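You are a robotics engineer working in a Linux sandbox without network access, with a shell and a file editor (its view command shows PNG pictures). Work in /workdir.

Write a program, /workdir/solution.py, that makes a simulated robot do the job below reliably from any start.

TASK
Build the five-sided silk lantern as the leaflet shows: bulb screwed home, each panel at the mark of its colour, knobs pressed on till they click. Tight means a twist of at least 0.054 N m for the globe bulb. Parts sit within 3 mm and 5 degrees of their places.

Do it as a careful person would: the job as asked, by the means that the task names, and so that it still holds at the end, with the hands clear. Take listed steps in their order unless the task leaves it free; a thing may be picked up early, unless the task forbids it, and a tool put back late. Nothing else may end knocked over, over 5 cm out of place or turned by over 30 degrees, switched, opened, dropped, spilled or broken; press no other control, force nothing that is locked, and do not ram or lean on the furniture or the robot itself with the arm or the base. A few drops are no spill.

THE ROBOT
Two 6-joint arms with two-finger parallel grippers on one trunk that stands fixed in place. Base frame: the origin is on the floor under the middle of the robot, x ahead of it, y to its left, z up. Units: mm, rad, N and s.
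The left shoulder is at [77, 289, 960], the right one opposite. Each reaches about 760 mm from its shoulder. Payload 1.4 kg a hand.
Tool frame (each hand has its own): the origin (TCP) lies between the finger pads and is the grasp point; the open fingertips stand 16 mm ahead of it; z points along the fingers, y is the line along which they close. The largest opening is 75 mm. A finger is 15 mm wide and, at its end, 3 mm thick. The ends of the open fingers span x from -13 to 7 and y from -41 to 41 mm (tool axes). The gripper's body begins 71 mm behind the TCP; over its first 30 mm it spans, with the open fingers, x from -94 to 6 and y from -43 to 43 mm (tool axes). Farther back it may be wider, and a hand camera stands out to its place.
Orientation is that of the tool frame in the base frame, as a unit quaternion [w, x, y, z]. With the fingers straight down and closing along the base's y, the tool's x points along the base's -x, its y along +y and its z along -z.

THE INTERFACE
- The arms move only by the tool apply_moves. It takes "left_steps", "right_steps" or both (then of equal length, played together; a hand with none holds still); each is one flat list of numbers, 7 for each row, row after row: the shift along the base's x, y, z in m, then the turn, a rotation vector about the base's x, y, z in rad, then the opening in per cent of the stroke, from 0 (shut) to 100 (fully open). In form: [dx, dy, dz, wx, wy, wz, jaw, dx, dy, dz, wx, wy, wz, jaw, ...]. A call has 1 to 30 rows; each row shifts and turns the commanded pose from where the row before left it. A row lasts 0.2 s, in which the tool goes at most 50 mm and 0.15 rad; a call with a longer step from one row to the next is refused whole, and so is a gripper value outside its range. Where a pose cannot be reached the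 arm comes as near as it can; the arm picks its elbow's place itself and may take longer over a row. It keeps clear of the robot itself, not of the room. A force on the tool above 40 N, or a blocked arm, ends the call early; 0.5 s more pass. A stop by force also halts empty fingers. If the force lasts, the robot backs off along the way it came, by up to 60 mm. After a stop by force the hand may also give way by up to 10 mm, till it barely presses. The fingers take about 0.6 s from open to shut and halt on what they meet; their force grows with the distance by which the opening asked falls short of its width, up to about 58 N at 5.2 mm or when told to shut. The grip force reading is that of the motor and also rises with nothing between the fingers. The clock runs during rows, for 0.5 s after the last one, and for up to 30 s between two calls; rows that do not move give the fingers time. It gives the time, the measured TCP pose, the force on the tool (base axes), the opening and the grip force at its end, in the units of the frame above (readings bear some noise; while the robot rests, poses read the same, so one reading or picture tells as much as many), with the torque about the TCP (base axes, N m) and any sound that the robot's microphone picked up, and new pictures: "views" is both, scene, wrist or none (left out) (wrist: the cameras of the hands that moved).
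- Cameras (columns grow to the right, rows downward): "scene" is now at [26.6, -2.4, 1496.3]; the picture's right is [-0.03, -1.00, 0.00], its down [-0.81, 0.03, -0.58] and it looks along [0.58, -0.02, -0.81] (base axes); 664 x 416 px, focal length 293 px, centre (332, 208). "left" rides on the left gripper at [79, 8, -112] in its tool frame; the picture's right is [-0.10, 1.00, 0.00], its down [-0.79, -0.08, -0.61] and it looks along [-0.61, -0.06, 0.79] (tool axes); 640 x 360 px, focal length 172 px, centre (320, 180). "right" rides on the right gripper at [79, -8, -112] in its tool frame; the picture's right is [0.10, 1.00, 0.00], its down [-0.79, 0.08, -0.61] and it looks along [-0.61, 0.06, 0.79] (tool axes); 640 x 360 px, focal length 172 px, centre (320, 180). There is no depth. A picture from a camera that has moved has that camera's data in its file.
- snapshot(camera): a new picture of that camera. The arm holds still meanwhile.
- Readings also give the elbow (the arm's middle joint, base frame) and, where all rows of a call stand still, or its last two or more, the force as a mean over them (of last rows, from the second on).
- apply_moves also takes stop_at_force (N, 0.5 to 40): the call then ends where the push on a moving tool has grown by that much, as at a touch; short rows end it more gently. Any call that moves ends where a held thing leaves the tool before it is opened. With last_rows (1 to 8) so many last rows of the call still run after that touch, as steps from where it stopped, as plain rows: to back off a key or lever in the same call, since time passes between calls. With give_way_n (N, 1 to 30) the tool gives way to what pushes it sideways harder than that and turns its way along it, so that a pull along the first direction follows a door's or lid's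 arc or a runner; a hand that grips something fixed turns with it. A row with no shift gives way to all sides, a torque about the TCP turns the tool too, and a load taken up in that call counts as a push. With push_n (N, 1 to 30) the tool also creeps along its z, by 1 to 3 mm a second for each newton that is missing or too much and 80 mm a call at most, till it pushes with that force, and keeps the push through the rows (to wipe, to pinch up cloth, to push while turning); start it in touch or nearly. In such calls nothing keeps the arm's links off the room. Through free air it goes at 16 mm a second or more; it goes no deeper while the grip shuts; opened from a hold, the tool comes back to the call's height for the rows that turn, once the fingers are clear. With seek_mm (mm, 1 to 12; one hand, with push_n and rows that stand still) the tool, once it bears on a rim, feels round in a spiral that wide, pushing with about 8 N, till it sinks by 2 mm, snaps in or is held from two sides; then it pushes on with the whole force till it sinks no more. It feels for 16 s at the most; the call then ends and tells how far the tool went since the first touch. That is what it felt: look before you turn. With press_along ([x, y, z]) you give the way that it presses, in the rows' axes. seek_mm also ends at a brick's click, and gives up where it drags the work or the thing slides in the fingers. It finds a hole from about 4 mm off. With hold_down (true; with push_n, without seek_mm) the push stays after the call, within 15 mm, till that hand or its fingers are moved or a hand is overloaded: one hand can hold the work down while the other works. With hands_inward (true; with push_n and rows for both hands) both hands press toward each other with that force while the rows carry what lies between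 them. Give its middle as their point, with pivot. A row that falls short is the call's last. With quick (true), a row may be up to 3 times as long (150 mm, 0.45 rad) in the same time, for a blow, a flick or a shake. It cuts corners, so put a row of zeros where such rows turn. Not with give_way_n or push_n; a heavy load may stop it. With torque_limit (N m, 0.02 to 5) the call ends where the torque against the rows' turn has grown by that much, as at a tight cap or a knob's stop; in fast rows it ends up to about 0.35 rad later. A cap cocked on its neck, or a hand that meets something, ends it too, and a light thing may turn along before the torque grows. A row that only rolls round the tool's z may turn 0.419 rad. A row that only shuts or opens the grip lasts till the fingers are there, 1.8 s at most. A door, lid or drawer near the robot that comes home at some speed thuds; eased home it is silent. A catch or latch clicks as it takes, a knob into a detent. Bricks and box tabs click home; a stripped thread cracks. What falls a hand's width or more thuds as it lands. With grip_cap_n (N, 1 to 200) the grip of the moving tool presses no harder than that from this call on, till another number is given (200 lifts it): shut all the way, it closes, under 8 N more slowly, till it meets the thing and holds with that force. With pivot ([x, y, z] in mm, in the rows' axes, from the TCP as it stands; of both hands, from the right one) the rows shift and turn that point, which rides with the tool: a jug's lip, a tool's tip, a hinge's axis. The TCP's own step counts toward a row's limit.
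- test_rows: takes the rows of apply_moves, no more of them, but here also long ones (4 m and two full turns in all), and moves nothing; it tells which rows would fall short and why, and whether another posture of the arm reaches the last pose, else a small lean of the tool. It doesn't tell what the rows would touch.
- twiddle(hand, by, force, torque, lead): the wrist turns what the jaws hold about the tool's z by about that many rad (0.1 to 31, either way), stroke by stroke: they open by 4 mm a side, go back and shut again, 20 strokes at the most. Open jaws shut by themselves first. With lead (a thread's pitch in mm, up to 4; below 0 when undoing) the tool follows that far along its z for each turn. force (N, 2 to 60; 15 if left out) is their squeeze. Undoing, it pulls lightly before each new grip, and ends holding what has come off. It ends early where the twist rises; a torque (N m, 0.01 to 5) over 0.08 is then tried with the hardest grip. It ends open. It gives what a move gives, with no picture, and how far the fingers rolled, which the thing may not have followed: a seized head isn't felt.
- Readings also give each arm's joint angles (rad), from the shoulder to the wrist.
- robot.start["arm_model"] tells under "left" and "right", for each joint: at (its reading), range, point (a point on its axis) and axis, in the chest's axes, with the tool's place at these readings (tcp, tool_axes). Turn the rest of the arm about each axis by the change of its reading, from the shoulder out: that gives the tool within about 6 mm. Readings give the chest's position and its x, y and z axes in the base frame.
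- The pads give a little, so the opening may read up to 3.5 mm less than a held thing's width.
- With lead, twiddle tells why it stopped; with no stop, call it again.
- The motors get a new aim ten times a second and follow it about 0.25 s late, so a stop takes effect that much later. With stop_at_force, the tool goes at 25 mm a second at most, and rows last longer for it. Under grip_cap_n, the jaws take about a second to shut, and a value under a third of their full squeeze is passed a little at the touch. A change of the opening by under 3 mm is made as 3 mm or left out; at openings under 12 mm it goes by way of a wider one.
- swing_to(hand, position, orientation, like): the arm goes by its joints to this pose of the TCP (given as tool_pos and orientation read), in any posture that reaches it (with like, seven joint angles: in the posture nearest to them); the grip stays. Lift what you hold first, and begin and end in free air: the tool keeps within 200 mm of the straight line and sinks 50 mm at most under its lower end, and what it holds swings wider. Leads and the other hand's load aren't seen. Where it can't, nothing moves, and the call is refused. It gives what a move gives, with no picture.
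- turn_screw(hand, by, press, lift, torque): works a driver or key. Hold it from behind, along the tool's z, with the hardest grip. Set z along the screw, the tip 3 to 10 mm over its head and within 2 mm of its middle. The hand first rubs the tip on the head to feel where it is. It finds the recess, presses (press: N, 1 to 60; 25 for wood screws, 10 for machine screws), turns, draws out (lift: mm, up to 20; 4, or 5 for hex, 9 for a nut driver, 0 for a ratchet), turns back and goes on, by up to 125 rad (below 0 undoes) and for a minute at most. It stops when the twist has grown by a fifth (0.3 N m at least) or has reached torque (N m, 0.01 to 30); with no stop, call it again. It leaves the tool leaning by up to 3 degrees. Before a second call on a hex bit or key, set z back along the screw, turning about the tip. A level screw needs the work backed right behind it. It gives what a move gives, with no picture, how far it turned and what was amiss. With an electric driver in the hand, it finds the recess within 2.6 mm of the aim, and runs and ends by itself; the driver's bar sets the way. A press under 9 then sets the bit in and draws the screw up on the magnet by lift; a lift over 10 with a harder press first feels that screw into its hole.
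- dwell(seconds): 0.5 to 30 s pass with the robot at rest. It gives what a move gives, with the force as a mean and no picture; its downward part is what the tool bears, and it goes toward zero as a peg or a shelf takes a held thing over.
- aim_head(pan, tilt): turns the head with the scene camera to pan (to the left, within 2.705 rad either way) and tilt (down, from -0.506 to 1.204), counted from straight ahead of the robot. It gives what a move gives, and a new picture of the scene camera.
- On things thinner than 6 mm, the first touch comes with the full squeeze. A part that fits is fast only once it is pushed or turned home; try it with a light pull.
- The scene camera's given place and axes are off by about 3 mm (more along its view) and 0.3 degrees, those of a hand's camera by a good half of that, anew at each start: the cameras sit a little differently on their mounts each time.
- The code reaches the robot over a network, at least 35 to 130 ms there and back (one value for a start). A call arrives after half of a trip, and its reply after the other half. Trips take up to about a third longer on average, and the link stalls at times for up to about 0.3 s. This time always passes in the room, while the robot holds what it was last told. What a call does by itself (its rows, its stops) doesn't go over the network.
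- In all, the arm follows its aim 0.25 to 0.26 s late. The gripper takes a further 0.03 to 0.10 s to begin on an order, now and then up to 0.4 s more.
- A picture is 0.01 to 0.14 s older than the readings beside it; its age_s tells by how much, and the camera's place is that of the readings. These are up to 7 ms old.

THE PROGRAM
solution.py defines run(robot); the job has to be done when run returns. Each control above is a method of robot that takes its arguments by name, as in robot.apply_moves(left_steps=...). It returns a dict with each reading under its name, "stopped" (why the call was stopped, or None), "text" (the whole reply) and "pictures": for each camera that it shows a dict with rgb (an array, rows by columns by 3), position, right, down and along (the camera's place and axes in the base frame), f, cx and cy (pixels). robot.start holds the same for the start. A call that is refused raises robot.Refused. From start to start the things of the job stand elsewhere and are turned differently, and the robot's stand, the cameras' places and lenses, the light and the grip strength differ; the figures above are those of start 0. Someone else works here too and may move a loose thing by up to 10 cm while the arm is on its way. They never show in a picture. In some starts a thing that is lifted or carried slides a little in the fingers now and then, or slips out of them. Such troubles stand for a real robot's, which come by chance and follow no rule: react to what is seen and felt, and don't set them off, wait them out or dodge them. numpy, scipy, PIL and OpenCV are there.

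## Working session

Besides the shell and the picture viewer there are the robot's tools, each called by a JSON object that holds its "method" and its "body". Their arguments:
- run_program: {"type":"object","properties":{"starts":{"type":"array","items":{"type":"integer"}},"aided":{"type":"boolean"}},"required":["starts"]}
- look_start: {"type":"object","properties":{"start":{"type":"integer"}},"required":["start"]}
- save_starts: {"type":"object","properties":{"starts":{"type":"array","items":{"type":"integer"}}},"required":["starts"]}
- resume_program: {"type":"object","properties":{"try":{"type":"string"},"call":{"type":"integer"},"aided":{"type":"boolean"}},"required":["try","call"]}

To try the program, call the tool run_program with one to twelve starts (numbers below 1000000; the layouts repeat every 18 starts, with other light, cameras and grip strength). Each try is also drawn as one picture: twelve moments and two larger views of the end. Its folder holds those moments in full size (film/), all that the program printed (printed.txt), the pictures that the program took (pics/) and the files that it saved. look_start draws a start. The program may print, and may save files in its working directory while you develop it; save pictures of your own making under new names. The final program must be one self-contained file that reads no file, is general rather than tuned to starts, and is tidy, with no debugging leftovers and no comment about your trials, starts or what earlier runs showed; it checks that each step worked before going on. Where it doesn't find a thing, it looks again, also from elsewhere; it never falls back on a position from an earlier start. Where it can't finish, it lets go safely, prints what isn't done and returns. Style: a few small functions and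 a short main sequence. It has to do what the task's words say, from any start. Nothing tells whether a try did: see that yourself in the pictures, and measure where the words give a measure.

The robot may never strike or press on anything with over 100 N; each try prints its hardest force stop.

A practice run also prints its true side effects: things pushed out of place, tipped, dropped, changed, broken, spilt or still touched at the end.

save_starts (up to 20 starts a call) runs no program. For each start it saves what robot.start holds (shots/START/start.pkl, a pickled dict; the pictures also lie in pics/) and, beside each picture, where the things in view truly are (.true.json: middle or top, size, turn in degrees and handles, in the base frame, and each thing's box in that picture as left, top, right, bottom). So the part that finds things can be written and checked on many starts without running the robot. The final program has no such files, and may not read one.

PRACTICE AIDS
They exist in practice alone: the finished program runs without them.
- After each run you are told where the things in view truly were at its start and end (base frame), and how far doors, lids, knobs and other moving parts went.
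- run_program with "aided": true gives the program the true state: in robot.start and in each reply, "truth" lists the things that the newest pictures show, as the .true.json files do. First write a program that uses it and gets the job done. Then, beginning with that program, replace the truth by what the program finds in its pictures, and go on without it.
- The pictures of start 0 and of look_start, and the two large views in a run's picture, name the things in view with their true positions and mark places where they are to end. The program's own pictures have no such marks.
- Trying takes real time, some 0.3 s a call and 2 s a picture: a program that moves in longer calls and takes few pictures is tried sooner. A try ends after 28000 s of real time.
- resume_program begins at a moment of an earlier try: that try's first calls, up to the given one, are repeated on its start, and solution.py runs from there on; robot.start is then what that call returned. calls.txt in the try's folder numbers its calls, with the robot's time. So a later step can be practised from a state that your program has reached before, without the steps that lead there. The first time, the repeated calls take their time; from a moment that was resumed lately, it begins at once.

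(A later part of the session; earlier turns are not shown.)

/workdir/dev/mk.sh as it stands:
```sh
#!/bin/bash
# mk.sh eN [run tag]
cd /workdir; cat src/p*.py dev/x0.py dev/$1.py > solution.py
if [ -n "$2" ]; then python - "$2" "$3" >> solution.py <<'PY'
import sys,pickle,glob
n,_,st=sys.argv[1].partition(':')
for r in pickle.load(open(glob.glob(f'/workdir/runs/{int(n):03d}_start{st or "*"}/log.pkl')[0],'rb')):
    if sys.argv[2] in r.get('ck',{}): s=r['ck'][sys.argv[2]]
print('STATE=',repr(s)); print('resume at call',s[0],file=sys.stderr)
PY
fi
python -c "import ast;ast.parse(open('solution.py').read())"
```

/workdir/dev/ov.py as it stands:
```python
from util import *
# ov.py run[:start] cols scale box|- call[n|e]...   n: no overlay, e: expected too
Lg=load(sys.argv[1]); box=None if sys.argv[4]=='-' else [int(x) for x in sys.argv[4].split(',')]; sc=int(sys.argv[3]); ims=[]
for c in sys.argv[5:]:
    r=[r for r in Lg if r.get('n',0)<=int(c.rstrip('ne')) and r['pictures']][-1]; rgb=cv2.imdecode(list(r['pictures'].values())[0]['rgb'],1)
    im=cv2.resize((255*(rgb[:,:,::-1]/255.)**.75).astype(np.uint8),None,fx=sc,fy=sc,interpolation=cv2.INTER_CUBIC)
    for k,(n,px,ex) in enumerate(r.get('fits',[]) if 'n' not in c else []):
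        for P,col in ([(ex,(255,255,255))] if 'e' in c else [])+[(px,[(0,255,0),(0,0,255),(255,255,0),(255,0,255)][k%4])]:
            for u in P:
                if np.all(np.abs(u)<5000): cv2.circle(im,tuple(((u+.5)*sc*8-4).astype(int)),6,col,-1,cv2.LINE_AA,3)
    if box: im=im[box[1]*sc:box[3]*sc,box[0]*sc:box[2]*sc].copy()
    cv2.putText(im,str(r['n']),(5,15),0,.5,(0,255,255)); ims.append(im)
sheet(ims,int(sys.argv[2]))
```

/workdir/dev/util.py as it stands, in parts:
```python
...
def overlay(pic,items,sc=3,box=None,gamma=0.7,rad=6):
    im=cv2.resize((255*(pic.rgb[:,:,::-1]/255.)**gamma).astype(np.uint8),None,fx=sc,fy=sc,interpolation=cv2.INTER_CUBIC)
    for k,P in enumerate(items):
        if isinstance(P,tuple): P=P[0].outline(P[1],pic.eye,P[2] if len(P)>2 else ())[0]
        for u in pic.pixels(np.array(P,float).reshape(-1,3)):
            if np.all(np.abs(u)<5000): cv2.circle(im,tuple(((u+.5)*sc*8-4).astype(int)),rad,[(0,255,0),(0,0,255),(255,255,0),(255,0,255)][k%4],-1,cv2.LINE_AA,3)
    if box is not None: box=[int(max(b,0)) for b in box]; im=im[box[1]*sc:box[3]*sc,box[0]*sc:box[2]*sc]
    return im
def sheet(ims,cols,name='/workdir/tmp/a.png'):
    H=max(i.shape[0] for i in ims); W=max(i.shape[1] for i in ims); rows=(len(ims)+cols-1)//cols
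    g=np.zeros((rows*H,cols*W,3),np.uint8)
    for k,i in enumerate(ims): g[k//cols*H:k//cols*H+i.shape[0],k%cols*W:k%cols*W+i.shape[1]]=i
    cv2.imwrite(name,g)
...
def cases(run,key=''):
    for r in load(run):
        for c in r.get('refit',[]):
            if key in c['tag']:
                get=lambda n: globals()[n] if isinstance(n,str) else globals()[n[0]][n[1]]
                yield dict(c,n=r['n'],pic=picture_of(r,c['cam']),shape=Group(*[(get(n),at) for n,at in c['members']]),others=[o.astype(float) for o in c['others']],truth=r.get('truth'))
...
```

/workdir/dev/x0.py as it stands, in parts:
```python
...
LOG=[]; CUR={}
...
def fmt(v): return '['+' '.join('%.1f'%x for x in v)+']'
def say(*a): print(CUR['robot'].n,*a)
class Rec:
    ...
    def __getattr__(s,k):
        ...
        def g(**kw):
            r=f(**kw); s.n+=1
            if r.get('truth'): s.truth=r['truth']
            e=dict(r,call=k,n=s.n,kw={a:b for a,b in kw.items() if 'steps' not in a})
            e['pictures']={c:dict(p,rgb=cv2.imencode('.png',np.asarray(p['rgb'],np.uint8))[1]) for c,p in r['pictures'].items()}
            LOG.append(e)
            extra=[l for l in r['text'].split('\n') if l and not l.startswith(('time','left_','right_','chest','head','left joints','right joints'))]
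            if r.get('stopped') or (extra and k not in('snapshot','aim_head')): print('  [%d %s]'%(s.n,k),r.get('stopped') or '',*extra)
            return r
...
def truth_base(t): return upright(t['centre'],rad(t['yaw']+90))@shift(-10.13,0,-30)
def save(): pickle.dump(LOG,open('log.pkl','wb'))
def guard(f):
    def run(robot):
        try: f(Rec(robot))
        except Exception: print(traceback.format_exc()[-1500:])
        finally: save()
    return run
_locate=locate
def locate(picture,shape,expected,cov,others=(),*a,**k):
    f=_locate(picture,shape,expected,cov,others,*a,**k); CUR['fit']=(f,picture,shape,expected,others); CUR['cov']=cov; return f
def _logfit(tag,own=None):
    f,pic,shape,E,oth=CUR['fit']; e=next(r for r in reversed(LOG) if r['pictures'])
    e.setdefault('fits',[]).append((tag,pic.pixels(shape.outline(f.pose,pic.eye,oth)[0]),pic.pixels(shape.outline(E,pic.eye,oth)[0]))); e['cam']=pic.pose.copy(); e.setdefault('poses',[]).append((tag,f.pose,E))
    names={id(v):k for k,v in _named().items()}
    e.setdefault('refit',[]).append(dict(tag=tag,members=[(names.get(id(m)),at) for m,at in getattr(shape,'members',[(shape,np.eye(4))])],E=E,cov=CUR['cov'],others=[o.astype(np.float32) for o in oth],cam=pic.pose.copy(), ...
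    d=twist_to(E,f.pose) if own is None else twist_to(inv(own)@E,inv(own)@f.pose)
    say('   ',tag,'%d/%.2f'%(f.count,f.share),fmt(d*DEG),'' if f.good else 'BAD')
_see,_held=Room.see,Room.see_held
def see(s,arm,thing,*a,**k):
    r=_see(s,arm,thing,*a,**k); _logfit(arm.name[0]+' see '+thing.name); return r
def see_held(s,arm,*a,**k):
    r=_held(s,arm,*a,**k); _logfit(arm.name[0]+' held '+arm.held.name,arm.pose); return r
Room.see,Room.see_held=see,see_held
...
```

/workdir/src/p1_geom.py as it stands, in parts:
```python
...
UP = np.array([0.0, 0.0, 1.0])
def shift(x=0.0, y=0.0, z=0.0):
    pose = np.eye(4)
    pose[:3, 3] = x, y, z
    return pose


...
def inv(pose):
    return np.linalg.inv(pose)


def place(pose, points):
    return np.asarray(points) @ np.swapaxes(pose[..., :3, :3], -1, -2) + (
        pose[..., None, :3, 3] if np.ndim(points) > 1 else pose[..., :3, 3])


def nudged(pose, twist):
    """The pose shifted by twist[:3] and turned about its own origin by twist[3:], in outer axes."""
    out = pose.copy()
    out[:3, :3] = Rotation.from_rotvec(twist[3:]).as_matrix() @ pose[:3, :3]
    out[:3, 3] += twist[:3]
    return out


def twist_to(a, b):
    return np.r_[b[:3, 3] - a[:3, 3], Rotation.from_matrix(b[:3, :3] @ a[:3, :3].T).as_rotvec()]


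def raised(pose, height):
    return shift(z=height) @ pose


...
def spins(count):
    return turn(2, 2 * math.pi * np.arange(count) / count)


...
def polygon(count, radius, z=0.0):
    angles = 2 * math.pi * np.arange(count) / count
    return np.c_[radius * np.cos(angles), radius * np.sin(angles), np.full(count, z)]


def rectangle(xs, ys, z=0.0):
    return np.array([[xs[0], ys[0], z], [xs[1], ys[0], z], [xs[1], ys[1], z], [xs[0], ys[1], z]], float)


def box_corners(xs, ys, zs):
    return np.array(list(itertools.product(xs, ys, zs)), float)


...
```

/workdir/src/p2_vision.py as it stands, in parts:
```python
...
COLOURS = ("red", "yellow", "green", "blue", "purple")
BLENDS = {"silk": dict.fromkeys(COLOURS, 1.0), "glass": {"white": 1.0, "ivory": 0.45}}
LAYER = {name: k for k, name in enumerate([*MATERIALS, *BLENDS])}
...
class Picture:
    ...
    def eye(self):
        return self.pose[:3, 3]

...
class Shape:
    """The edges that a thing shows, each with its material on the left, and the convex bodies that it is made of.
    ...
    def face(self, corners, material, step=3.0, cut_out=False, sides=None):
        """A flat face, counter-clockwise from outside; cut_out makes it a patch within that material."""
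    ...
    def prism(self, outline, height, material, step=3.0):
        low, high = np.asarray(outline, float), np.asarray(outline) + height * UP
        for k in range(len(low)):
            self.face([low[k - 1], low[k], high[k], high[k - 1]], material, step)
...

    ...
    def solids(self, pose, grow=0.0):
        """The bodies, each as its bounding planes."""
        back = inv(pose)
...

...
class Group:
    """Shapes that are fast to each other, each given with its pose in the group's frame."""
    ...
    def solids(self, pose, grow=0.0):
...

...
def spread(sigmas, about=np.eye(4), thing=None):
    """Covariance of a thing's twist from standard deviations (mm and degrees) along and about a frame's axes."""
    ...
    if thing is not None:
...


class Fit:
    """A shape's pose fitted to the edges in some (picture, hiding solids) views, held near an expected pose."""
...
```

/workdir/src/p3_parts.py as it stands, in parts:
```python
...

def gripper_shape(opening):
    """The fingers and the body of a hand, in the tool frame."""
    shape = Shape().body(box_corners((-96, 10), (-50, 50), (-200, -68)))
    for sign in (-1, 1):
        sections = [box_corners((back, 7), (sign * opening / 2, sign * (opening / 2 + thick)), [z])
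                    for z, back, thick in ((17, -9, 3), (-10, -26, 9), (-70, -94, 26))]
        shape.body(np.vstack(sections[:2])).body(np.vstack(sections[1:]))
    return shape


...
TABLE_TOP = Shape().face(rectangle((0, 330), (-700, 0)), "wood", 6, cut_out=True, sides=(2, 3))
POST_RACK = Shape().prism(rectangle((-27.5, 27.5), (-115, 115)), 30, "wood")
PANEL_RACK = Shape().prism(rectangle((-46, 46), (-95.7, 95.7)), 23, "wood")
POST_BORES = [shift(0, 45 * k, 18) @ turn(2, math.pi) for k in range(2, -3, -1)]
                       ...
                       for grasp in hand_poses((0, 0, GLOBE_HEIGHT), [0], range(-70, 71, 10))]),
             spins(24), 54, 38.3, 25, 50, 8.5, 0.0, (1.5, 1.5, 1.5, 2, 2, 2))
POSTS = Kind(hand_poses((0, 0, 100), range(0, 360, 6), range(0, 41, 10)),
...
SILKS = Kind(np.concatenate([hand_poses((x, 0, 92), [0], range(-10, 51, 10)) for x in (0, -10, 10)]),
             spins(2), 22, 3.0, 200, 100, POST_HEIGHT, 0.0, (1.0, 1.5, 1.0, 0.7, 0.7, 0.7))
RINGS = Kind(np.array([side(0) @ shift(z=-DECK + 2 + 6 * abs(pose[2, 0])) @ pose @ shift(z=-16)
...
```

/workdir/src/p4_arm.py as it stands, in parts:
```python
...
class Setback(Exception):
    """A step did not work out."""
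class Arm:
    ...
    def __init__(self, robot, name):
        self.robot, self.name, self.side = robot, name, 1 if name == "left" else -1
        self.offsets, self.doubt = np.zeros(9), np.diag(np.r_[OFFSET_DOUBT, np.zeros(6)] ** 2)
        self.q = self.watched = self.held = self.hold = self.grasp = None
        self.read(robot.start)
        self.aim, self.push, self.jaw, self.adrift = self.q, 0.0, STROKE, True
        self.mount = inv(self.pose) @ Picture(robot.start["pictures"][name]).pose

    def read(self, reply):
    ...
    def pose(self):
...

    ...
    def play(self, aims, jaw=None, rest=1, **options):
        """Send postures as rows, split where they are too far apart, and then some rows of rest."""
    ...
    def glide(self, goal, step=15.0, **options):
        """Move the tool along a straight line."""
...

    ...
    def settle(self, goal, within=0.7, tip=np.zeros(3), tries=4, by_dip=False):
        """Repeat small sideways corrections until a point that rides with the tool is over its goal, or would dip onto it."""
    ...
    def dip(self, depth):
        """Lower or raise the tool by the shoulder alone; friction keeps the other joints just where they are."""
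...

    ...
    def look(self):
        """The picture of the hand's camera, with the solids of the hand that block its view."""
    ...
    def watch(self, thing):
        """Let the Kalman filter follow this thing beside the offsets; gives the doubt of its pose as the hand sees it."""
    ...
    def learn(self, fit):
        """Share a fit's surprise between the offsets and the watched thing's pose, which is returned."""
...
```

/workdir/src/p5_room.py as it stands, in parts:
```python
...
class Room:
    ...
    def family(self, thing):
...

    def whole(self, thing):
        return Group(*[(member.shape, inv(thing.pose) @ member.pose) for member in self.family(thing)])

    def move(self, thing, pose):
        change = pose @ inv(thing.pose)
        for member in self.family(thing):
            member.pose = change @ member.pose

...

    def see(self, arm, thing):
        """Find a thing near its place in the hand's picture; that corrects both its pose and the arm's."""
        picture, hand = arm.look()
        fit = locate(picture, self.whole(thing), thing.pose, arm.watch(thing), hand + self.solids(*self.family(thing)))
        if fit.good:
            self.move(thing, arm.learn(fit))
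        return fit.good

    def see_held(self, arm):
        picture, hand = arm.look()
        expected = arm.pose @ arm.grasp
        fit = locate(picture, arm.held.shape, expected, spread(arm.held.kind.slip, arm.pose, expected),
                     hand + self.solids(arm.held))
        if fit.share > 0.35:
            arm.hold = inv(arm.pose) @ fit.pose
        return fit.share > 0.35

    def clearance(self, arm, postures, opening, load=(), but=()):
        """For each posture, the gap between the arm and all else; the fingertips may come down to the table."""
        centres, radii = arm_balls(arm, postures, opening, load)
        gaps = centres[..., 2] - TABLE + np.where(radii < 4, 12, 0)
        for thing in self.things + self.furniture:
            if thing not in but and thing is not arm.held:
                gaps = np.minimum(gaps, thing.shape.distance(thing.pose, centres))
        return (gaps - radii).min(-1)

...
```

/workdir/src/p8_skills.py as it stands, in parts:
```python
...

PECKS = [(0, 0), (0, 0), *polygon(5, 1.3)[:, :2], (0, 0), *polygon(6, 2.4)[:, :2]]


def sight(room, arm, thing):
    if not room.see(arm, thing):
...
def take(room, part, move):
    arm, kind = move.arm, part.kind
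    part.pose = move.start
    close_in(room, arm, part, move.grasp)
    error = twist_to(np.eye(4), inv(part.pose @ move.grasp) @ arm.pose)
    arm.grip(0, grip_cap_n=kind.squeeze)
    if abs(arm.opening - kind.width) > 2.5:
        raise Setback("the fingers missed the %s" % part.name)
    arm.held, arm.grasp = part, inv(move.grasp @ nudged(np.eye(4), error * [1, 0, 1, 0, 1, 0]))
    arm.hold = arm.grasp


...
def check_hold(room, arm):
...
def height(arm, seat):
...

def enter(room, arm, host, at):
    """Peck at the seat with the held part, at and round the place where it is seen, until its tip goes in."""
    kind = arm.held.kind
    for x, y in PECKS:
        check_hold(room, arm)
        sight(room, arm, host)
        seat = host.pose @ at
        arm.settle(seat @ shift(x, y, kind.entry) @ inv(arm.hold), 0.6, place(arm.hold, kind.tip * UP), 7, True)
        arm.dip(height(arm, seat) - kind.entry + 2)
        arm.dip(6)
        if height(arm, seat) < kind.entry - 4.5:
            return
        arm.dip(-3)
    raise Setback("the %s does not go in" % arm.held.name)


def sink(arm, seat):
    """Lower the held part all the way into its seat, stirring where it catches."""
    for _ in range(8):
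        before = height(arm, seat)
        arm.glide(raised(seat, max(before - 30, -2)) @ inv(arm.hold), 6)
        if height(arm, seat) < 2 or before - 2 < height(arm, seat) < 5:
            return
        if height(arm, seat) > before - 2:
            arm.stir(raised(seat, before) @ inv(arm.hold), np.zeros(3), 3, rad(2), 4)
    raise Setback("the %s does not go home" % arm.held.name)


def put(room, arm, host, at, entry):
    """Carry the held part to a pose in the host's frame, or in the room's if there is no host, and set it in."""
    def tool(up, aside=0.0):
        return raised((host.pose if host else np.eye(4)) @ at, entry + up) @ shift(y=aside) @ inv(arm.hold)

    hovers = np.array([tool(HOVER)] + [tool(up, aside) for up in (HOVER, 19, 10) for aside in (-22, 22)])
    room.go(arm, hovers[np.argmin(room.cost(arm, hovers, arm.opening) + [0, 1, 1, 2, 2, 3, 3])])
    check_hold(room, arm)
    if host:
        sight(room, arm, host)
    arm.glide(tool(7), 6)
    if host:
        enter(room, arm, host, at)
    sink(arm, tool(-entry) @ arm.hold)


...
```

```bash
cat /workdir/runs/029_start1/printed.txt | cut -c1-200
```

```text
125 TAKE post right cost 0.7 lean 10 10 [453.6 -287.5 758.8]
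127     r see post rack 497/0.85 [6.6 0.8 -2.2 -0.9 -0.4 1.8] 
127     r see post 91/0.80 [-0.2 -0.2 -0.0 -0.2 0.1 0.6] 
129     r see post 84/0.74 [0.2 -0.9 0.1 -0.1 -0.1 -0.5] 
132   gripped 21.6 [-0.3 0.0 1.6 0.0 0.1 0.0] F [-0.8 -0.0 1.4]
134     r held post 80/0.63 [3.6 0.4 1.9 -0.1 3.2 -0.1] 
136     r held post 94/0.75 [0.0 0.7 0.3 -0.3 0.5 -0.2] 
136     r see base 311/0.88 [-3.8 2.3 3.0 0.4 0.3 -0.2] 
138     r held post 100/0.79 [0.1 0.7 0.2 -0.3 0.6 -0.0] 
138     r see base 292/0.87 [0.3 -0.6 0.2 0.0 -0.0 0.0] 
144    settle [3.2 0.4 22.0 -0.1 -0.3 -0.2] F [1.1 0.6 -0.1] o 21.6
145    dip [-1.0 -0.6 10.3 -0.4 1.3 -0.3] F [-0.8 -0.7 0.5] o 21.6
146    dip [-0.2 -0.2 5.3 -0.4 1.5 -0.3] F [-1.8 0.7 0.5] o 21.6
147    glide [-0.1 0.8 -1.5 -0.0 0.5 -0.2] F [3.3 1.2 0.9] o 21.6
148    bear [-0.1 0.7 -1.7 -0.0 0.4 -0.1] F [1.9 0.8 2.3] o 21.6
149    bear [0.1 0.7 -1.4 0.0 0.4 -0.1] F [0.9 0.3 -0.7] o 21.6
152     r see post 93/0.76 [0.4 0.5 -0.5 0.6 -0.1 -0.3] 
152    truth post [-58.2 -42.2 92.0] y-144 t0;
153 CHECKPOINT post0
153 TAKE post right cost 0.3 lean 10 10 [448.3 -330.1 758.8]
155     r see post rack 345/0.84 [-1.1 1.6 -1.9 0.0 0.4 0.1] 
155     r see post 80/0.78 [-0.0 -0.0 -0.0 -0.0 0.0 0.0] 
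157     r see post 81/0.80 [-0.6 -0.1 -0.3 0.3 0.1 -0.0] 
159   gripped 21.6 [0.7 -0.0 2.1 0.0 -0.1 -0.0] F [-0.1 -0.2 2.5]
161     r held post 94/0.79 [-0.8 0.9 0.4 -0.4 0.1 0.4] 
163     r held post 100/0.79 [-1.2 1.0 2.5 -0.4 0.6 0.4] 
163     r see base 365/0.82 [4.3 1.2 0.5 0.8 -0.1 0.0] 
165     r held post 98/0.78 [-1.1 0.9 2.1 -0.3 0.6 0.5] 
165     r see base 339/0.79 [0.7 0.2 0.4 0.1 -0.0 -0.0] 
170    settle [0.8 -0.7 17.2 0.2 0.1 -0.0] F [1.4 -0.5 -0.6] o 21.6
171    dip [-0.8 0.3 11.4 0.8 0.7 -0.0] F [-0.6 0.4 0.4] o 21.6
172    dip [-0.3 -0.6 7.1 0.9 0.8 -0.1] F [-0.5 0.8 0.4] o 21.6
173    glide [0.2 -0.8 -1.4 0.1 0.1 -0.0] F [2.3 -2.6 1.1] o 21.6
174    bear [0.0 -0.7 -1.6 0.1 0.2 -0.0] F [0.9 -1.4 2.2] o 21.6
175    bear [0.6 -0.6 -1.4 0.1 0.0 -0.0] F [0.8 -1.2 -0.2] o 21.6
178     r see post 101/0.83 [2.0 -0.3 -0.5 -0.0 -0.9 -0.2] 
178    truth post [-58.2 -42.2 92.0] y-144 t0; post [22.9 -68.4 92.0] y-72 t0;
179 CHECKPOINT post1
179 TAKE post right cost 0.3 lean 10 10 [443.8 -374.0 758.9]
181     r see post rack 331/0.88 [-6.8 1.5 -1.3 -0.0 0.4 0.5] 
181     r see post 102/0.89 [-0.5 -3.1 -0.2 -1.7 0.2 -0.2] 
183     r see post 96/0.84 [-0.0 -1.7 -0.2 -0.3 -0.0 -0.1] 
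186   gripped 21.6 [-0.5 0.0 1.7 0.0 -0.1 0.0] F [0.0 0.1 1.8]
188     r held post 90/0.71 [1.0 0.3 1.9 -0.0 1.2 0.5] 
190     r held post 85/0.67 [1.0 0.4 1.5 -0.0 1.2 -0.3] 
190     r see base 436/0.80 [-4.0 4.5 0.6 -0.0 0.2 0.1] 
192     r held post 83/0.65 [1.1 0.5 1.0 -0.1 1.0 -0.3] 
192     r see base 402/0.77 [-0.8 -0.4 -0.4 -0.1 0.1 0.1] 
193    settle [1.6 4.0 24.5 0.8 -0.3 -0.3] F [0.5 0.4 0.1] o 21.6
194    dip [0.2 -0.2 12.3 -0.9 0.2 -0.3] F [0.7 -0.9 1.1] o 21.6
195    dip [0.7 0.6 5.5 -1.3 0.3 -0.3] F [-0.2 0.2 0.2] o 21.6
196    glide [0.3 1.1 -0.3 -0.1 0.1 -0.1] F [1.6 1.3 0.9] o 21.6
197    bear [0.2 1.0 -0.5 -0.1 0.1 -0.1] F [0.4 0.9 1.9] o 21.6
198    bear [0.3 1.2 -0.1 0.0 0.0 -0.1] F [0.7 1.1 -0.3] o 21.6
201     r see post 87/0.71 [0.2 0.6 -1.1 0.4 -0.4 0.1] 
201    truth post [-58.2 -42.2 92.0] y-144 t0; post [22.9 -68.4 92.0] y-72 t0; post [-58.2 41.9 92.0] y144 t0;
202 CHECKPOINT post2
202 TAKE post right cost 0.2 lean 0 0 [434.8 -417.8 758.9]
204     r see post rack 314/0.85 [-0.9 -1.6 0.1 -0.4 0.5 -0.4] 
204     r see post 93/0.80 [-0.0 0.5 -0.0 0.3 -0.0 0.1] 
207     r see post 97/0.87 [0.5 -0.5 0.1 0.3 0.3 -0.0] 
211   gripped 21.6 [0.3 0.0 0.3 0.0 0.3 0.0] F [-0.2 0.5 1.5]
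213     r held post 98/0.81 [0.3 -0.4 0.6 0.4 0.7 -0.1] 
215     r held post 98/0.81 [1.4 0.3 1.7 -0.1 0.9 -0.4] 
215     r see base 552/0.80 [1.2 1.9 -0.6 0.4 0.4 -0.4] 
217     r held post 91/0.75 [1.7 0.4 0.3 -0.2 1.5 -0.7] 
217     r see base 563/0.82 [-0.9 1.2 -0.2 -0.0 0.1 0.2] 
219    settle [-2.0 -4.5 22.3 -0.1 -0.0 -0.0] F [0.6 -0.6 0.4] o 21.6
220    dip [-0.2 0.3 11.7 1.6 -0.8 -0.0] F [0.2 0.6 0.5] o 21.6
221    dip [-0.7 0.8 6.2 2.1 -0.9 -0.0] F [0.6 0.8 0.5] o 21.6
222    glide [-0.6 -0.9 0.6 -0.1 0.1 -0.0] F [-0.3 -2.5 1.5] o 21.6
223    bear [-0.5 -0.9 0.3 -0.3 0.2 -0.0] F [-0.7 -1.3 3.3] o 21.6
224    bear [-0.4 -0.7 0.5 -0.2 0.1 -0.0] F [-0.4 -0.7 0.8] o 21.6
227     r see post 104/0.83 [0.3 0.4 0.1 1.1 -0.2 0.2] 
227    truth post [-58.2 -42.2 92.0] y-144 t0; post [22.9 -68.4 92.0] y-72 t0; post [-58.2 41.9 92.0] y144 t0; post [72.1 0.2 92.0] y2 t0;
228 CHECKPOINT post3
228 TAKE post right cost 0.1 lean 10 10 [430.1 -462.9 759.1]
230     r see post rack 159/0.78 [-1.4 -4.6 1.4 -0.2 -0.1 0.5] 
230     r see post 79/0.78 [0.1 -0.5 -0.3 -1.4 -0.4 -0.0] 
232     r see post 75/0.74 [-1.2 -0.8 -0.5 -0.0 0.1 -0.0] 
236   gripped 21.6 [-0.5 -0.0 1.2 0.0 0.0 -0.0] F [-0.4 0.5 1.3]
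238     r held post 82/0.73 [2.6 0.4 2.0 -0.0 1.9 -0.1] 
240     r held post 67/0.59 [-0.5 0.6 1.4 0.5 -0.7 -0.0] 
240     r see base 446/0.71 [-0.4 -2.1 -2.4 -0.2 -0.1 -0.3] 
242     r held post 70/0.62 [-0.3 0.8 2.0 -0.3 0.3 0.2] 
242     r see base 395/0.70 [-0.6 1.5 0.2 0.0 -0.0 0.2] 
244    settle [-2.0 1.7 18.2 0.0 -0.0 -0.2] F [0.7 0.1 -0.1] o 21.6
245    dip [0.8 0.0 11.8 -0.6 -1.1 -0.2] F [1.2 0.1 2.8] o 21.6
246    dip [0.8 0.0 11.7 -0.7 -1.3 -0.2] F [1.5 -0.9 5.7] o 21.6
247    dip [-2.6 1.6 18.3 -0.1 -0.1 -0.2] F [-0.3 -0.2 -0.6] o 21.6
248     r held post 77/0.69 [-0.3 0.7 1.4 -0.2 0.1 0.1] 
248     r see base 379/0.64 [0.1 -0.1 0.2 -0.1 -0.1 -0.0] 
248    settle [-2.4 1.5 18.6 0.0 -0.1 -0.1] F [-0.3 -0.2 -0.6] o 21.6
249    dip [1.0 -0.0 12.3 -0.6 -1.2 -0.1] F [1.1 -0.4 2.9] o 21.6
250    dip [1.0 -0.1 12.1 -0.7 -1.4 -0.1] F [1.1 -1.6 5.1] o 21.6
251    dip [-2.1 1.3 17.5 -0.2 -0.4 -0.1] F [-1.0 0.9 -0.4] o 21.6
252     r held post 70/0.62 [-0.4 0.4 1.5 0.5 -0.4 -0.0] 
252     r see base 381/0.64 [0.0 0.0 0.1 -0.0 -0.1 -0.1] 
254    settle [-1.4 1.9 18.1 -0.2 -0.5 -0.4] F [-0.3 1.4 -1.3] o 21.6
255    dip [2.5 -0.3 12.4 -0.9 -1.7 -0.4] F [-0.9 -0.4 0.4] o 21.6
256    dip [2.9 -0.4 11.9 -1.0 -1.8 -0.4] F [1.1 -1.1 4.7] o 21.6
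257    dip [-0.7 1.7 18.4 -0.3 -0.6 -0.4] F [-0.5 0.2 -0.3] o 21.6
258     r held post 77/0.68 [2.6 0.3 1.5 -0.1 1.8 0.1] 
258     r see base 375/0.65 [0.4 -0.2 0.1 -0.0 -0.0 -0.1] 
260    settle [-1.7 2.7 17.9 -0.5 -1.2 0.1] F [-0.8 1.4 -1.0] o 21.6
261    dip [1.4 1.0 11.8 -1.2 -2.4 0.0] F [0.4 -0.3 0.7] o 21.6
262    dip [1.5 1.2 11.8 -1.3 -2.6 0.0] F [0.8 -0.7 6.2] o 21.6
263    dip [-2.4 2.6 18.2 -0.7 -1.4 0.1] F [-0.2 0.2 -1.3] o 21.6
264     r held post 70/0.62 [-0.3 0.7 1.6 -0.3 0.1 0.2] 
264     r see base 400/0.67 [-0.2 0.2 0.2 -0.0 -0.0 0.1] 
271    settle [-3.0 2.2 20.0 -0.1 -0.3 0.1] F [-0.5 1.1 -1.2] o 21.6
272    dip [1.1 -0.2 12.0 -1.0 -1.8 0.1] F [0.4 -0.4 2.6] o 21.6
273    dip [1.5 -0.2 11.8 -1.1 -2.1 0.1] F [1.6 -0.5 6.1] o 21.6
274    dip [-1.5 0.7 17.7 -0.7 -1.0 0.1] F [-1.1 0.2 -1.0] o 21.6
275     r held post 65/0.58 [2.7 -0.3 -0.1 0.7 2.0 -0.4] 
275     r see base 386/0.66 [0.1 -0.6 -0.1 -0.0 0.0 -0.1] 
278    settle [-4.3 0.9 19.3 -1.2 -2.0 -0.0] F [-0.9 0.0 -0.3] o 21.6
279    dip [-1.1 -0.3 13.4 -1.7 -3.2 -0.0] F [1.4 -0.6 4.0] o 21.6
280    dip [-1.1 -0.2 13.2 -1.8 -3.3 -0.0] F [0.8 -0.6 5.0] o 21.6
281    dip [-4.7 1.1 19.6 -1.2 -2.1 -0.0] F [0.1 -0.0 -0.1] o 21.6
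282     r held post 83/0.75 [0.6 0.6 -1.7 -0.1 1.9 0.2] 
282     r see base 405/0.67 [0.1 0.5 -0.0 0.0 -0.1 0.1] 
289    settle [-4.0 1.3 22.7 -1.0 -1.8 -0.1] F [0.5 0.3 -1.4] o 21.6
290    dip [0.1 -0.1 11.6 -1.8 -3.5 -0.1] F [-0.7 -1.3 0.7] o 21.6
291    dip [0.4 0.2 4.8 -2.1 -4.2 -0.1] F [0.9 0.4 0.0] o 21.6
292    glide [0.0 -0.7 1.2 -0.0 -0.2 -0.0] F [-1.7 0.8 1.1] o 21.6
293    bear [0.5 -0.4 1.1 0.1 -0.2 -0.0] F [-0.5 0.2 2.5] o 21.6
294    bear [0.2 -0.7 1.2 -0.0 -0.1 -0.1] F [-1.2 0.3 1.0] o 21.6
297     r see post 85/0.79 [1.0 -0.3 -1.3 0.4 -0.7 0.1] 
297    truth post [-58.2 -42.2 92.0] y-144 t0; post [22.9 -68.4 92.0] y-72 t0; post [-58.2 41.9 92.0] y144 t0; post [72.1 0.2 92.0] y2 t0; post [21.4 68.9 92.0] y71 t0;
298 CHECKPOINT post4
298 TAKE yellow panel right cost 0.6 lean 20 20 [297.4 -323.2 746.9]
300     r see panel rack 223/0.33 [3.2 4.4 -1.9 1.1 0.8 1.7] BAD
Traceback (most recent call last):
  File "solution.py", line 1315, in run
    try: f(Rec(robot))
         ~^^^^^^^^^^^^
  File "solution.py", line 1389, in run
    tag,f=STEPS[k]; f(room); room.done=k+1; report(room,{'screwed':'bulb'}.get(tag,tag.rstrip('01234'))); checkpoint(room,tag)
                    ~^^^^^^
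  File "solution.py", line 1269, in set_panel
    arm = bring(room, panel, room.base, side(room.marks.index(panel.name.split()[0])))
  File "solution.py", line 1161, in bring
    take(room, part, move)
    ~~~~^^^^^^^^^^^^^^^^^^
  File "solution.py", line 1339, in g
    r=f(*a,**k)
  File "solution.py", line 1075, in take
    close_in(room, arm, part, move.grasp)
    ~~~~~~~~^^^^^^^^^^^^^^^^^^^^^^^^^^^^^
  File "solution.py", line 1066, in close_in
    sight(room, arm, thing)
    ~~~~~^^^^^^^^^^^^^^^^^^
  File "solution.py", line 1050, in sight
    raise Setback("the %s is not where it was" % thing.name)
<run_path>.Setback: the panel rack is not where it was
```

```bash
cd /workdir/dev && python ov.py 29 4 3 240,40,400,230 134 240 258 258n 282 282n 300 300n
```

```text
(no output)
```

View /workdir/tmp/a.png

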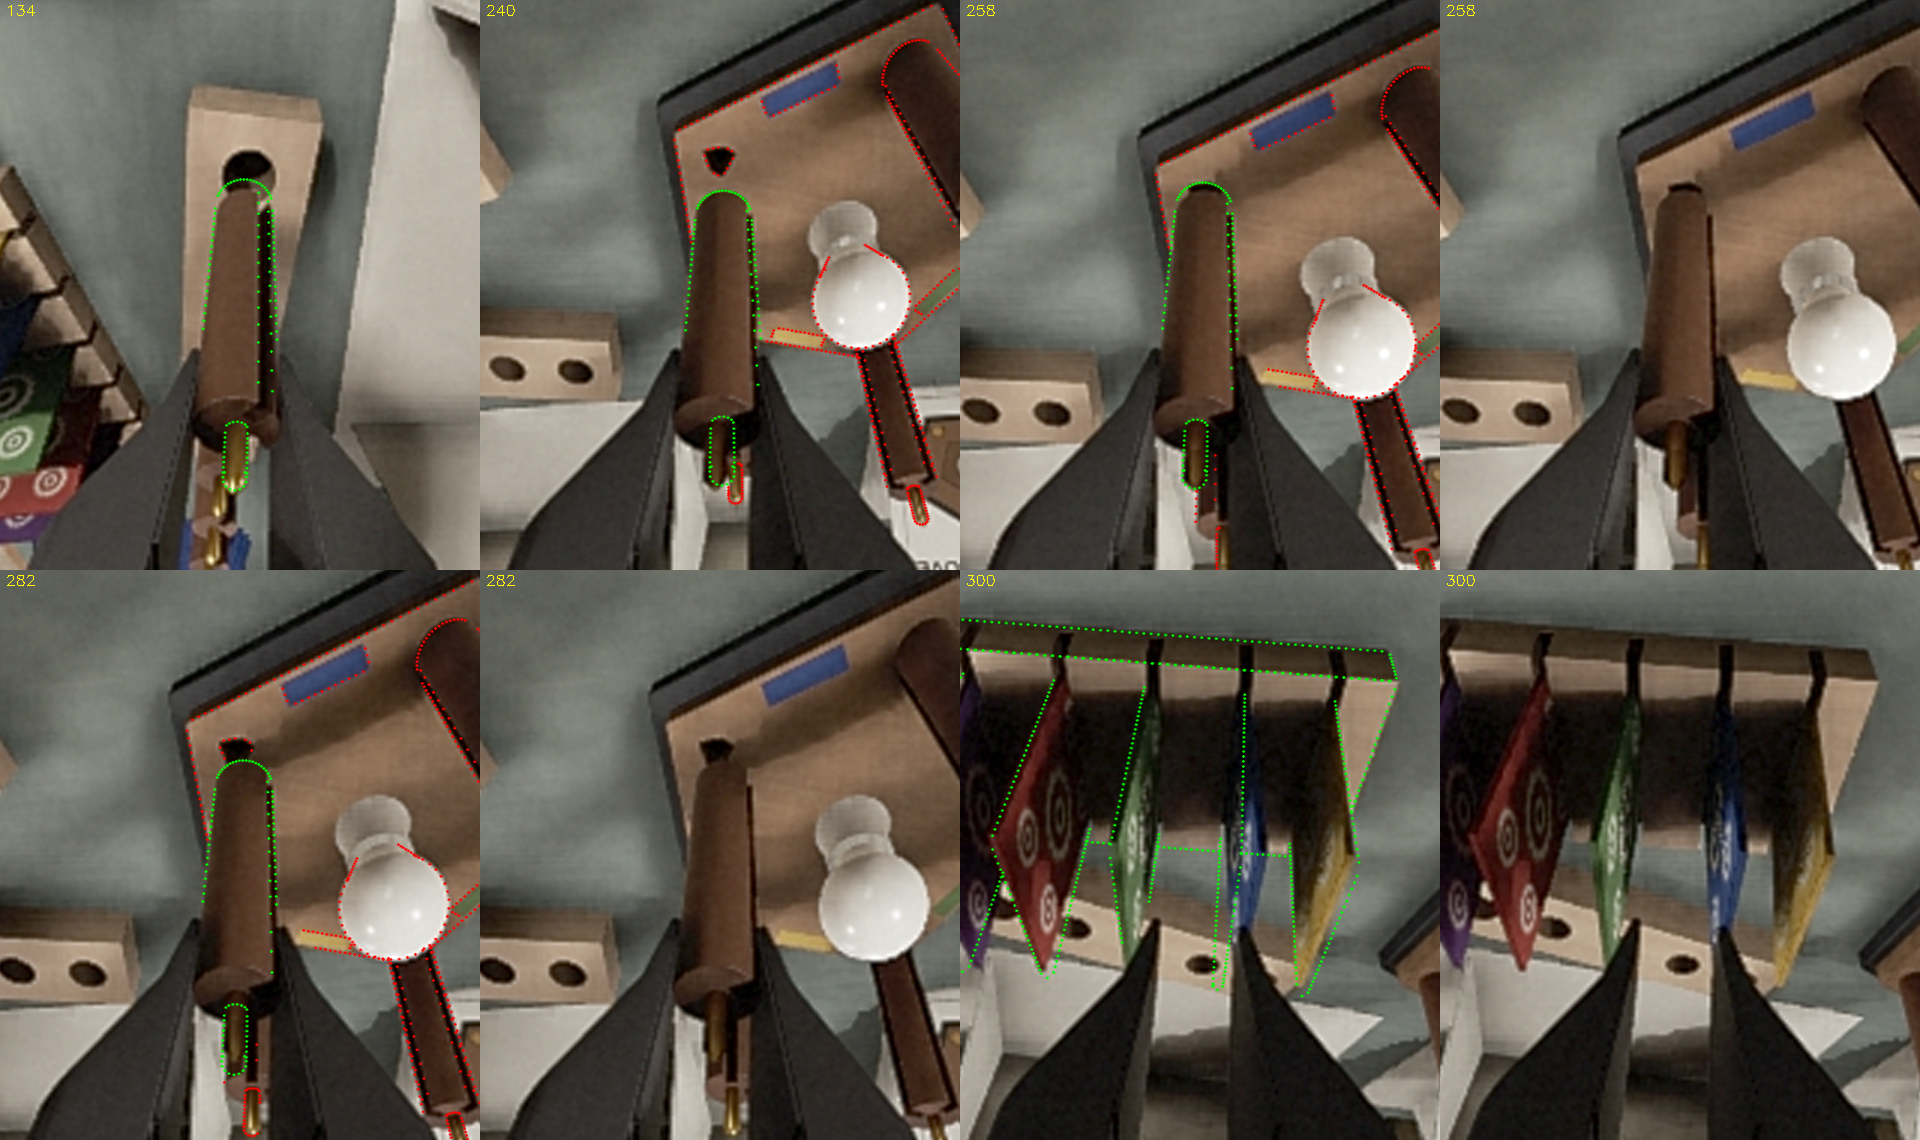

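```bash
cd /workdir/dev && cat > a47.py <<'E'
from util import *
c=list(cases(29,'panel rack'))[0]; pic=c['pic']; G=c['shape']
pans=[(s,c['E']@at) for s,at in G.members[1:]]
oth=c['others']+[x for s,P in pans for x in s.solids(P,1.5)]
f=locate(pic,PANEL_RACK,c['E'],c['cov'],oth); print(f.count,f.share,twist_to(c['E'],f.pose)*[1,1,1,57,57,57],np.sqrt(np.diag(f.covariance)))
items=[(PANEL_RACK,f.pose,oth)]
pans=[[s,f.pose@at] for s,at in G.members[1:]]
for k,(s,P) in enumerate(pans):
    oth=c['others']+PANEL_RACK.solids(f.pose)+[x for j,(s2,P2) in enumerate(pans) if j!=k for x in s2.solids(P2,.7)]
    g=locate(pic,s,P,spread((3,1,.5,3,.3,1),P),oth); print(k,g.count,round(g.share,2),twist_to(np.eye(4),inv(P)@g.pose)*[1,1,1,57,57,57],np.sqrt(np.diag(g.covariance))*[1,1,1,57,57,57]); pans[k][1]=g.pose; items.append((s,g.pose,oth))
sheet([overlay(pic,items,5,(190,40,410,200),rad=8)],1)
E
python a47.py
```

```text
90 0.47619047619047616 [13.47  6.85 -0.1   0.03 -0.25  1.03] [0.27 0.29 0.68 0.   0.   0.  ]
0 50 0.53 [-12.28   0.94  -0.4    3.18  -0.17   0.78] [0.91 0.83 0.49 0.35 0.28 0.24]
1 32 0.45 [-9.37  2.   -0.19 -1.45 -0.14  0.26] [1.4  0.88 0.49 0.36 0.29 0.32]
2 50 0.82 [-2.71 -0.2  -0.13  1.79 -0.08 -2.02] [1.52 0.23 0.49 0.22 0.3  0.27]
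3 67 0.69 [-12.09   0.38  -0.47   1.74  -0.31  -1.56] [0.89 0.3  0.48 0.18 0.3  0.18]
4 52 0.73 [-8.29  1.34 -0.46 -3.53 -0.34  0.5 ] [0.91 0.46 0.48 0.25 0.3  0.43]
```

View /workdir/tmp/a.png

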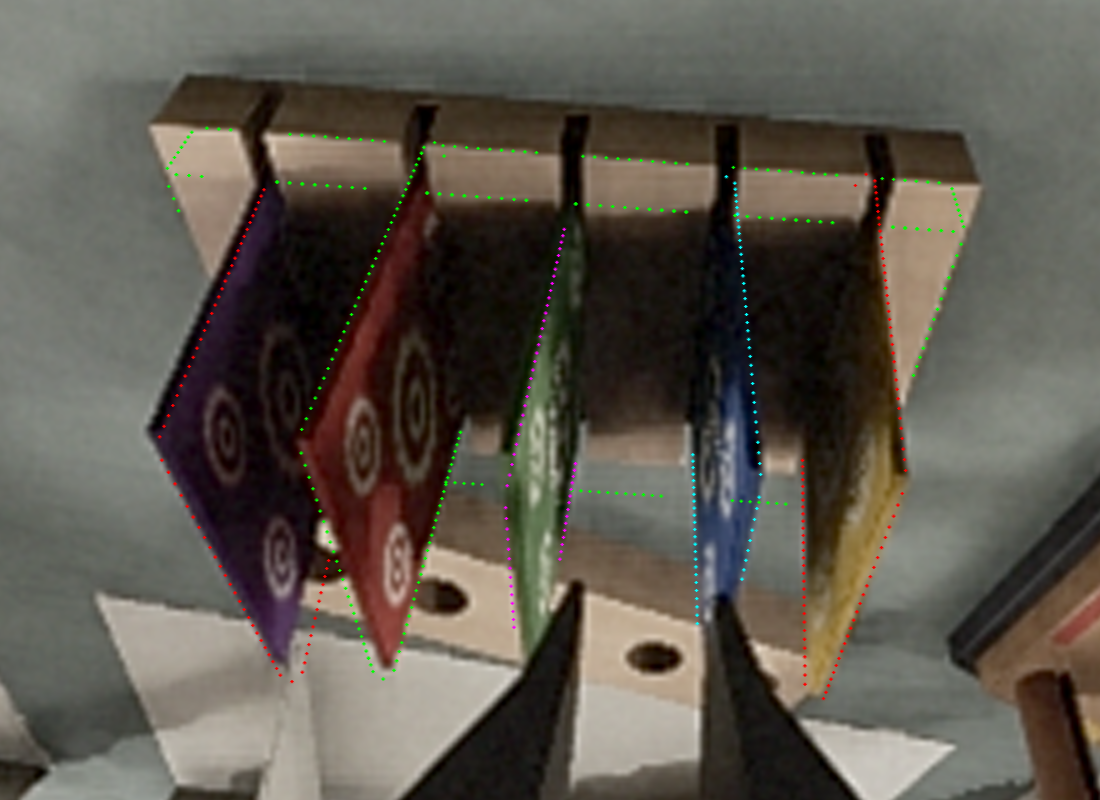

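```bash
cd /workdir && python - <<'E'
p='src/p2_vision.py'; s=open(p).read()
s=s.replace('''"glass": {"white": 1.0, "ivory": 0.45}}''','''"glass": {"white": 1.0, "ivory": 0.45},
          "pine": {"wood": 1.0, "walnut": 0.6}}''')
open(p,'w').write(s)
p='src/p3_parts.py'; s=open(p).read()
s=s.replace('''def gripper_shape''','''def panel_rack_shape():
    shape = Shape().prism(rectangle((-46, 46), (-95.7, 95.7)), 23, "pine")
    for y, end in itertools.product(range(-72, 73, 36), spins(2)):
        shape.face(place(end, rectangle((36, 46), (y - 3, y + 3), 23)), "pine", cut_out=True, sides=(0, 2))
        shape.face(place(end, [[46, y - 3, 6], [46, y + 3, 6], [46, y + 3, 23], [46, y - 3, 23]]), "pine", cut_out=True, sides=(0, 1, 3))
    return shape


def gripper_shape''')
s=s.replace('PANEL_RACK = Shape().prism(rectangle((-46, 46), (-95.7, 95.7)), 23, "wood")','PANEL_RACK = panel_rack_shape()')
s=s.replace('(-115, 115)), 30, "wood")','(-115, 115)), 30, "pine")')
open(p,'w').write(s)
E
cd dev; python a47.py
```

```text
253 0.7228571428571429 [ 2.6   5.01 -1.79 -0.12  0.84  1.19] [0.14 0.09 0.26 0.   0.   0.  ]
0 55 0.62 [-3.45 -0.22 -0.29  2.68 -0.02  0.97] [0.89 0.83 0.49 0.35 0.28 0.23]
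1 35 0.52 [-2.45  0.27 -0.07 -2.16 -0.06  0.34] [1.28 0.82 0.5  0.33 0.29 0.29]
2 56 0.86 [ 3.27  0.26  0.01  2.14  0.04 -2.52] [1.55 0.23 0.5  0.2  0.3  0.25]
3 73 0.83 [-3.35  0.81 -0.41  2.35 -0.12 -1.74] [0.87 0.32 0.48 0.19 0.3  0.18]
4 52 0.73 [ 0.6   1.54 -0.27 -2.59 -0.21 -0.5 ] [0.91 0.46 0.48 0.26 0.3  0.41]
```

View /workdir/tmp/a.png

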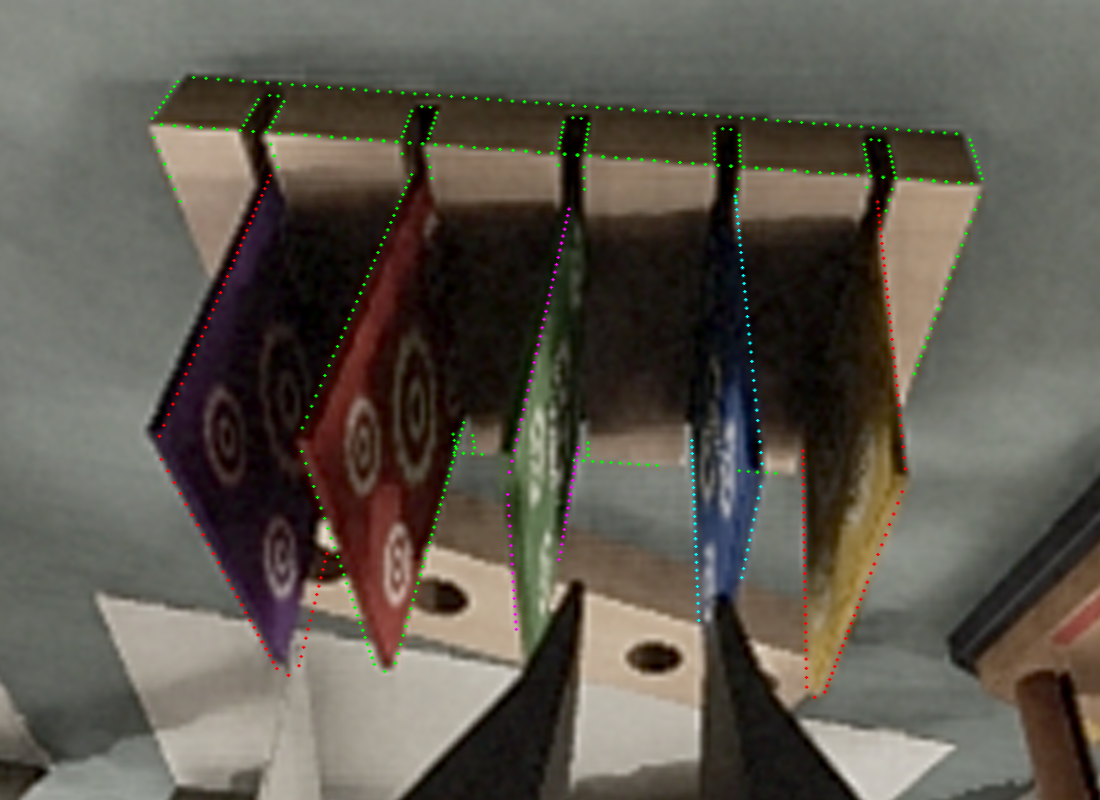

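```bash
cd /workdir && python - <<'E'
p='src/p5_room.py'; s=open(p).read()
a=s.index('    def whole('); b=s.index('    def move(')
s=s[:a]+'''    def whole(self, thing, members=None):
        return Group(*[(member.shape, inv(thing.pose) @ member.pose) for member in members or self.family(thing)])

'''+s[b:]
a=s.index('    def see(self'); b=s.index('    def clearance(')
s=s[:a]+'''    def see(self, arm, thing):
        """Find a thing near its place in the hand's picture; that corrects both its pose and the arm's."""
        picture, hand = arm.look()
        firm = [member for member in self.family(thing) if member is thing or member.play[3] < 2.5]
        fit = locate(picture, self.whole(thing, firm), thing.pose, arm.watch(thing), hand + self.solids(*firm))
        if fit.good:
            self.move(thing, arm.learn(fit))
        return fit.good

    def see_held(self, arm):
        """Follow the held part's pose in the fingers; a jump is believed only where it suits the picture much better."""
        (picture, hand), part = arm.look(), arm.held
        doubt, others = spread(part.kind.slip, arm.pose, part.pose), hand + self.solids(part)
        fit = max(Fit([(picture, others)], part.shape, part.pose, doubt / 12, reaches=(2.5, 2, 1.5)),
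                  locate(picture, part.shape, part.pose, doubt, others, tries=3),
                  key=lambda fit: fit.share - 0.04 * min(np.linalg.norm(twist_to(fit.pose, part.pose)), 3))
        if fit.share > 0.35:
            arm.hold = inv(arm.pose) @ fit.pose
        return fit.share > 0.35

'''+s[b:]
open(p,'w').write(s)
p='src/p8_skills.py'; s=open(p).read()
s=s.replace('''PECKS = [(0, 0), (0, 0), *polygon(5, 1.3)[:, :2], (0, 0), *polygon(6, 2.4)[:, :2]]


''','')
a=s.index('def enter('); b=s.index('def sink(')
s=s[:a]+'''def enter(room, arm, host, at):
    """Peck at the seat with the held part, each time where its way in most likely is, until its tip goes in."""
    kind, spots = arm.held.kind, box_corners(np.arange(-4, 4.1, 0.5), np.arange(-4, 4.1, 0.5), [0])
    belief = np.exp(-(spots ** 2).sum(1) / 4)
    for peck in range(16):
        if peck % 4 == 0:
            arm.glide(raised(host.pose @ at, kind.entry + 6) @ inv(arm.hold), 6)
            check_hold(room, arm)
            sight(room, arm, host)
        seat, tip = host.pose @ at, place(arm.hold, kind.tip * UP)
        arm.settle(seat @ shift(*spots[belief.argmax()] + kind.entry * UP) @ inv(arm.hold), 0.6, tip, 7, True)
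        arm.dip(height(arm, seat) - kind.entry + 2)
        arm.dip(6)
        if height(arm, seat) < kind.entry - 4.5:
            return
        belief *= 1 - 0.85 * np.exp(-((spots - place(inv(seat) @ arm.pose, tip))[:, :2] ** 2).sum(1) / 1.5)
        arm.dip(-2)
    raise Setback("the %s does not go in" % arm.held.name)


'''+s[b:]
s=s.replace('''    arm.glide(tool(7), 6)
    if host:
        enter''','''    if host:
        enter''').replace('''        sight(room, arm, host)
    if host:
        enter(''','''        sight(room, arm, host)
        enter(''')
s=s.replace('''    arm.held, arm.grasp = part, inv(move.grasp @ nudged(np.eye(4), error * [1, 0, 1, 0, 1, 0]))
    arm.hold = arm.grasp''','''    arm.held, arm.hold = part, inv(move.grasp @ nudged(np.eye(4), error * [1, 0, 1, 0, 1, 0]))''')
open(p,'w').write(s)
p='src/p4_arm.py'; s=open(p).read()
s=s.replace("self.hold = self.grasp = None","self.hold = None")
open(p,'w').write(s)
p='src/p3_parts.py'; s=open(p).read()
s=s.replace("(1.0, 1.5, 1.0, 0.7, 0.7, 0.7)","(2.5, 1.5, 2.5, 0.7, 2.5, 0.7)").replace("(1.5, 1.5, 1.5, 2, 2, 2)","(2.5, 1.5, 2.5, 3, 4, 3)")
open(p,'w').write(s)
p='dev/x0.py'; s=open(p).read()
s=s.replace("""    r=_held(s,arm,*a,**k); _logfit(""","""    CUR['fits']=[]; r=_held(s,arm,*a,**k)
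    if r: CUR['fit']=(min(CUR['fits'],key=lambda f:np.abs(f.pose-arm.pose@arm.hold).sum()),*CUR['fit'][1:])
    _logfit(""")
s=s.replace("_locate=locate\n","""_locate=locate; _fi=Fit.__init__
def _fi2(s,*a,**k): _fi(s,*a,**k); CUR.setdefault('fits',[]).append(s); del CUR['fits'][:-8]
Fit.__init__=_fi2
""")
s=s.replace("def say(*a): print(CUR['robot'].n,*a)","""TXT=[]
def say(*a,loud=False):
    TXT.append(' '.join(map(str,(CUR['robot'].n,*a))))
    if loud: print(TXT[-1])""")
s=s.replace("print('  [%d %s]'%(s.n,k),r.get('stopped') or '',*extra)","say('  [%s]'%k,r.get('stopped') or '',*extra,loud=True)")
s=s.replace("def save(): pickle.dump(LOG,open('log.pkl','wb'))","def save(): pickle.dump(LOG,open('log.pkl','wb')); open('say.txt','w').write('\\n'.join(TXT)+'\\n')")
s=s.replace("except Exception: print(traceback.format_exc()[-1500:])","except Setback as e: say('SETBACK',e,[f.name for f in traceback.extract_tb(e.__traceback__) if f.name not in('g','run')],loud=True)\n        except Exception: say(traceback.format_exc()[-1000:],loud=True)")
open(p,'w').write(s)
E
dev/mk.sh e17 29 post4
```

```text
resume at call 298
```

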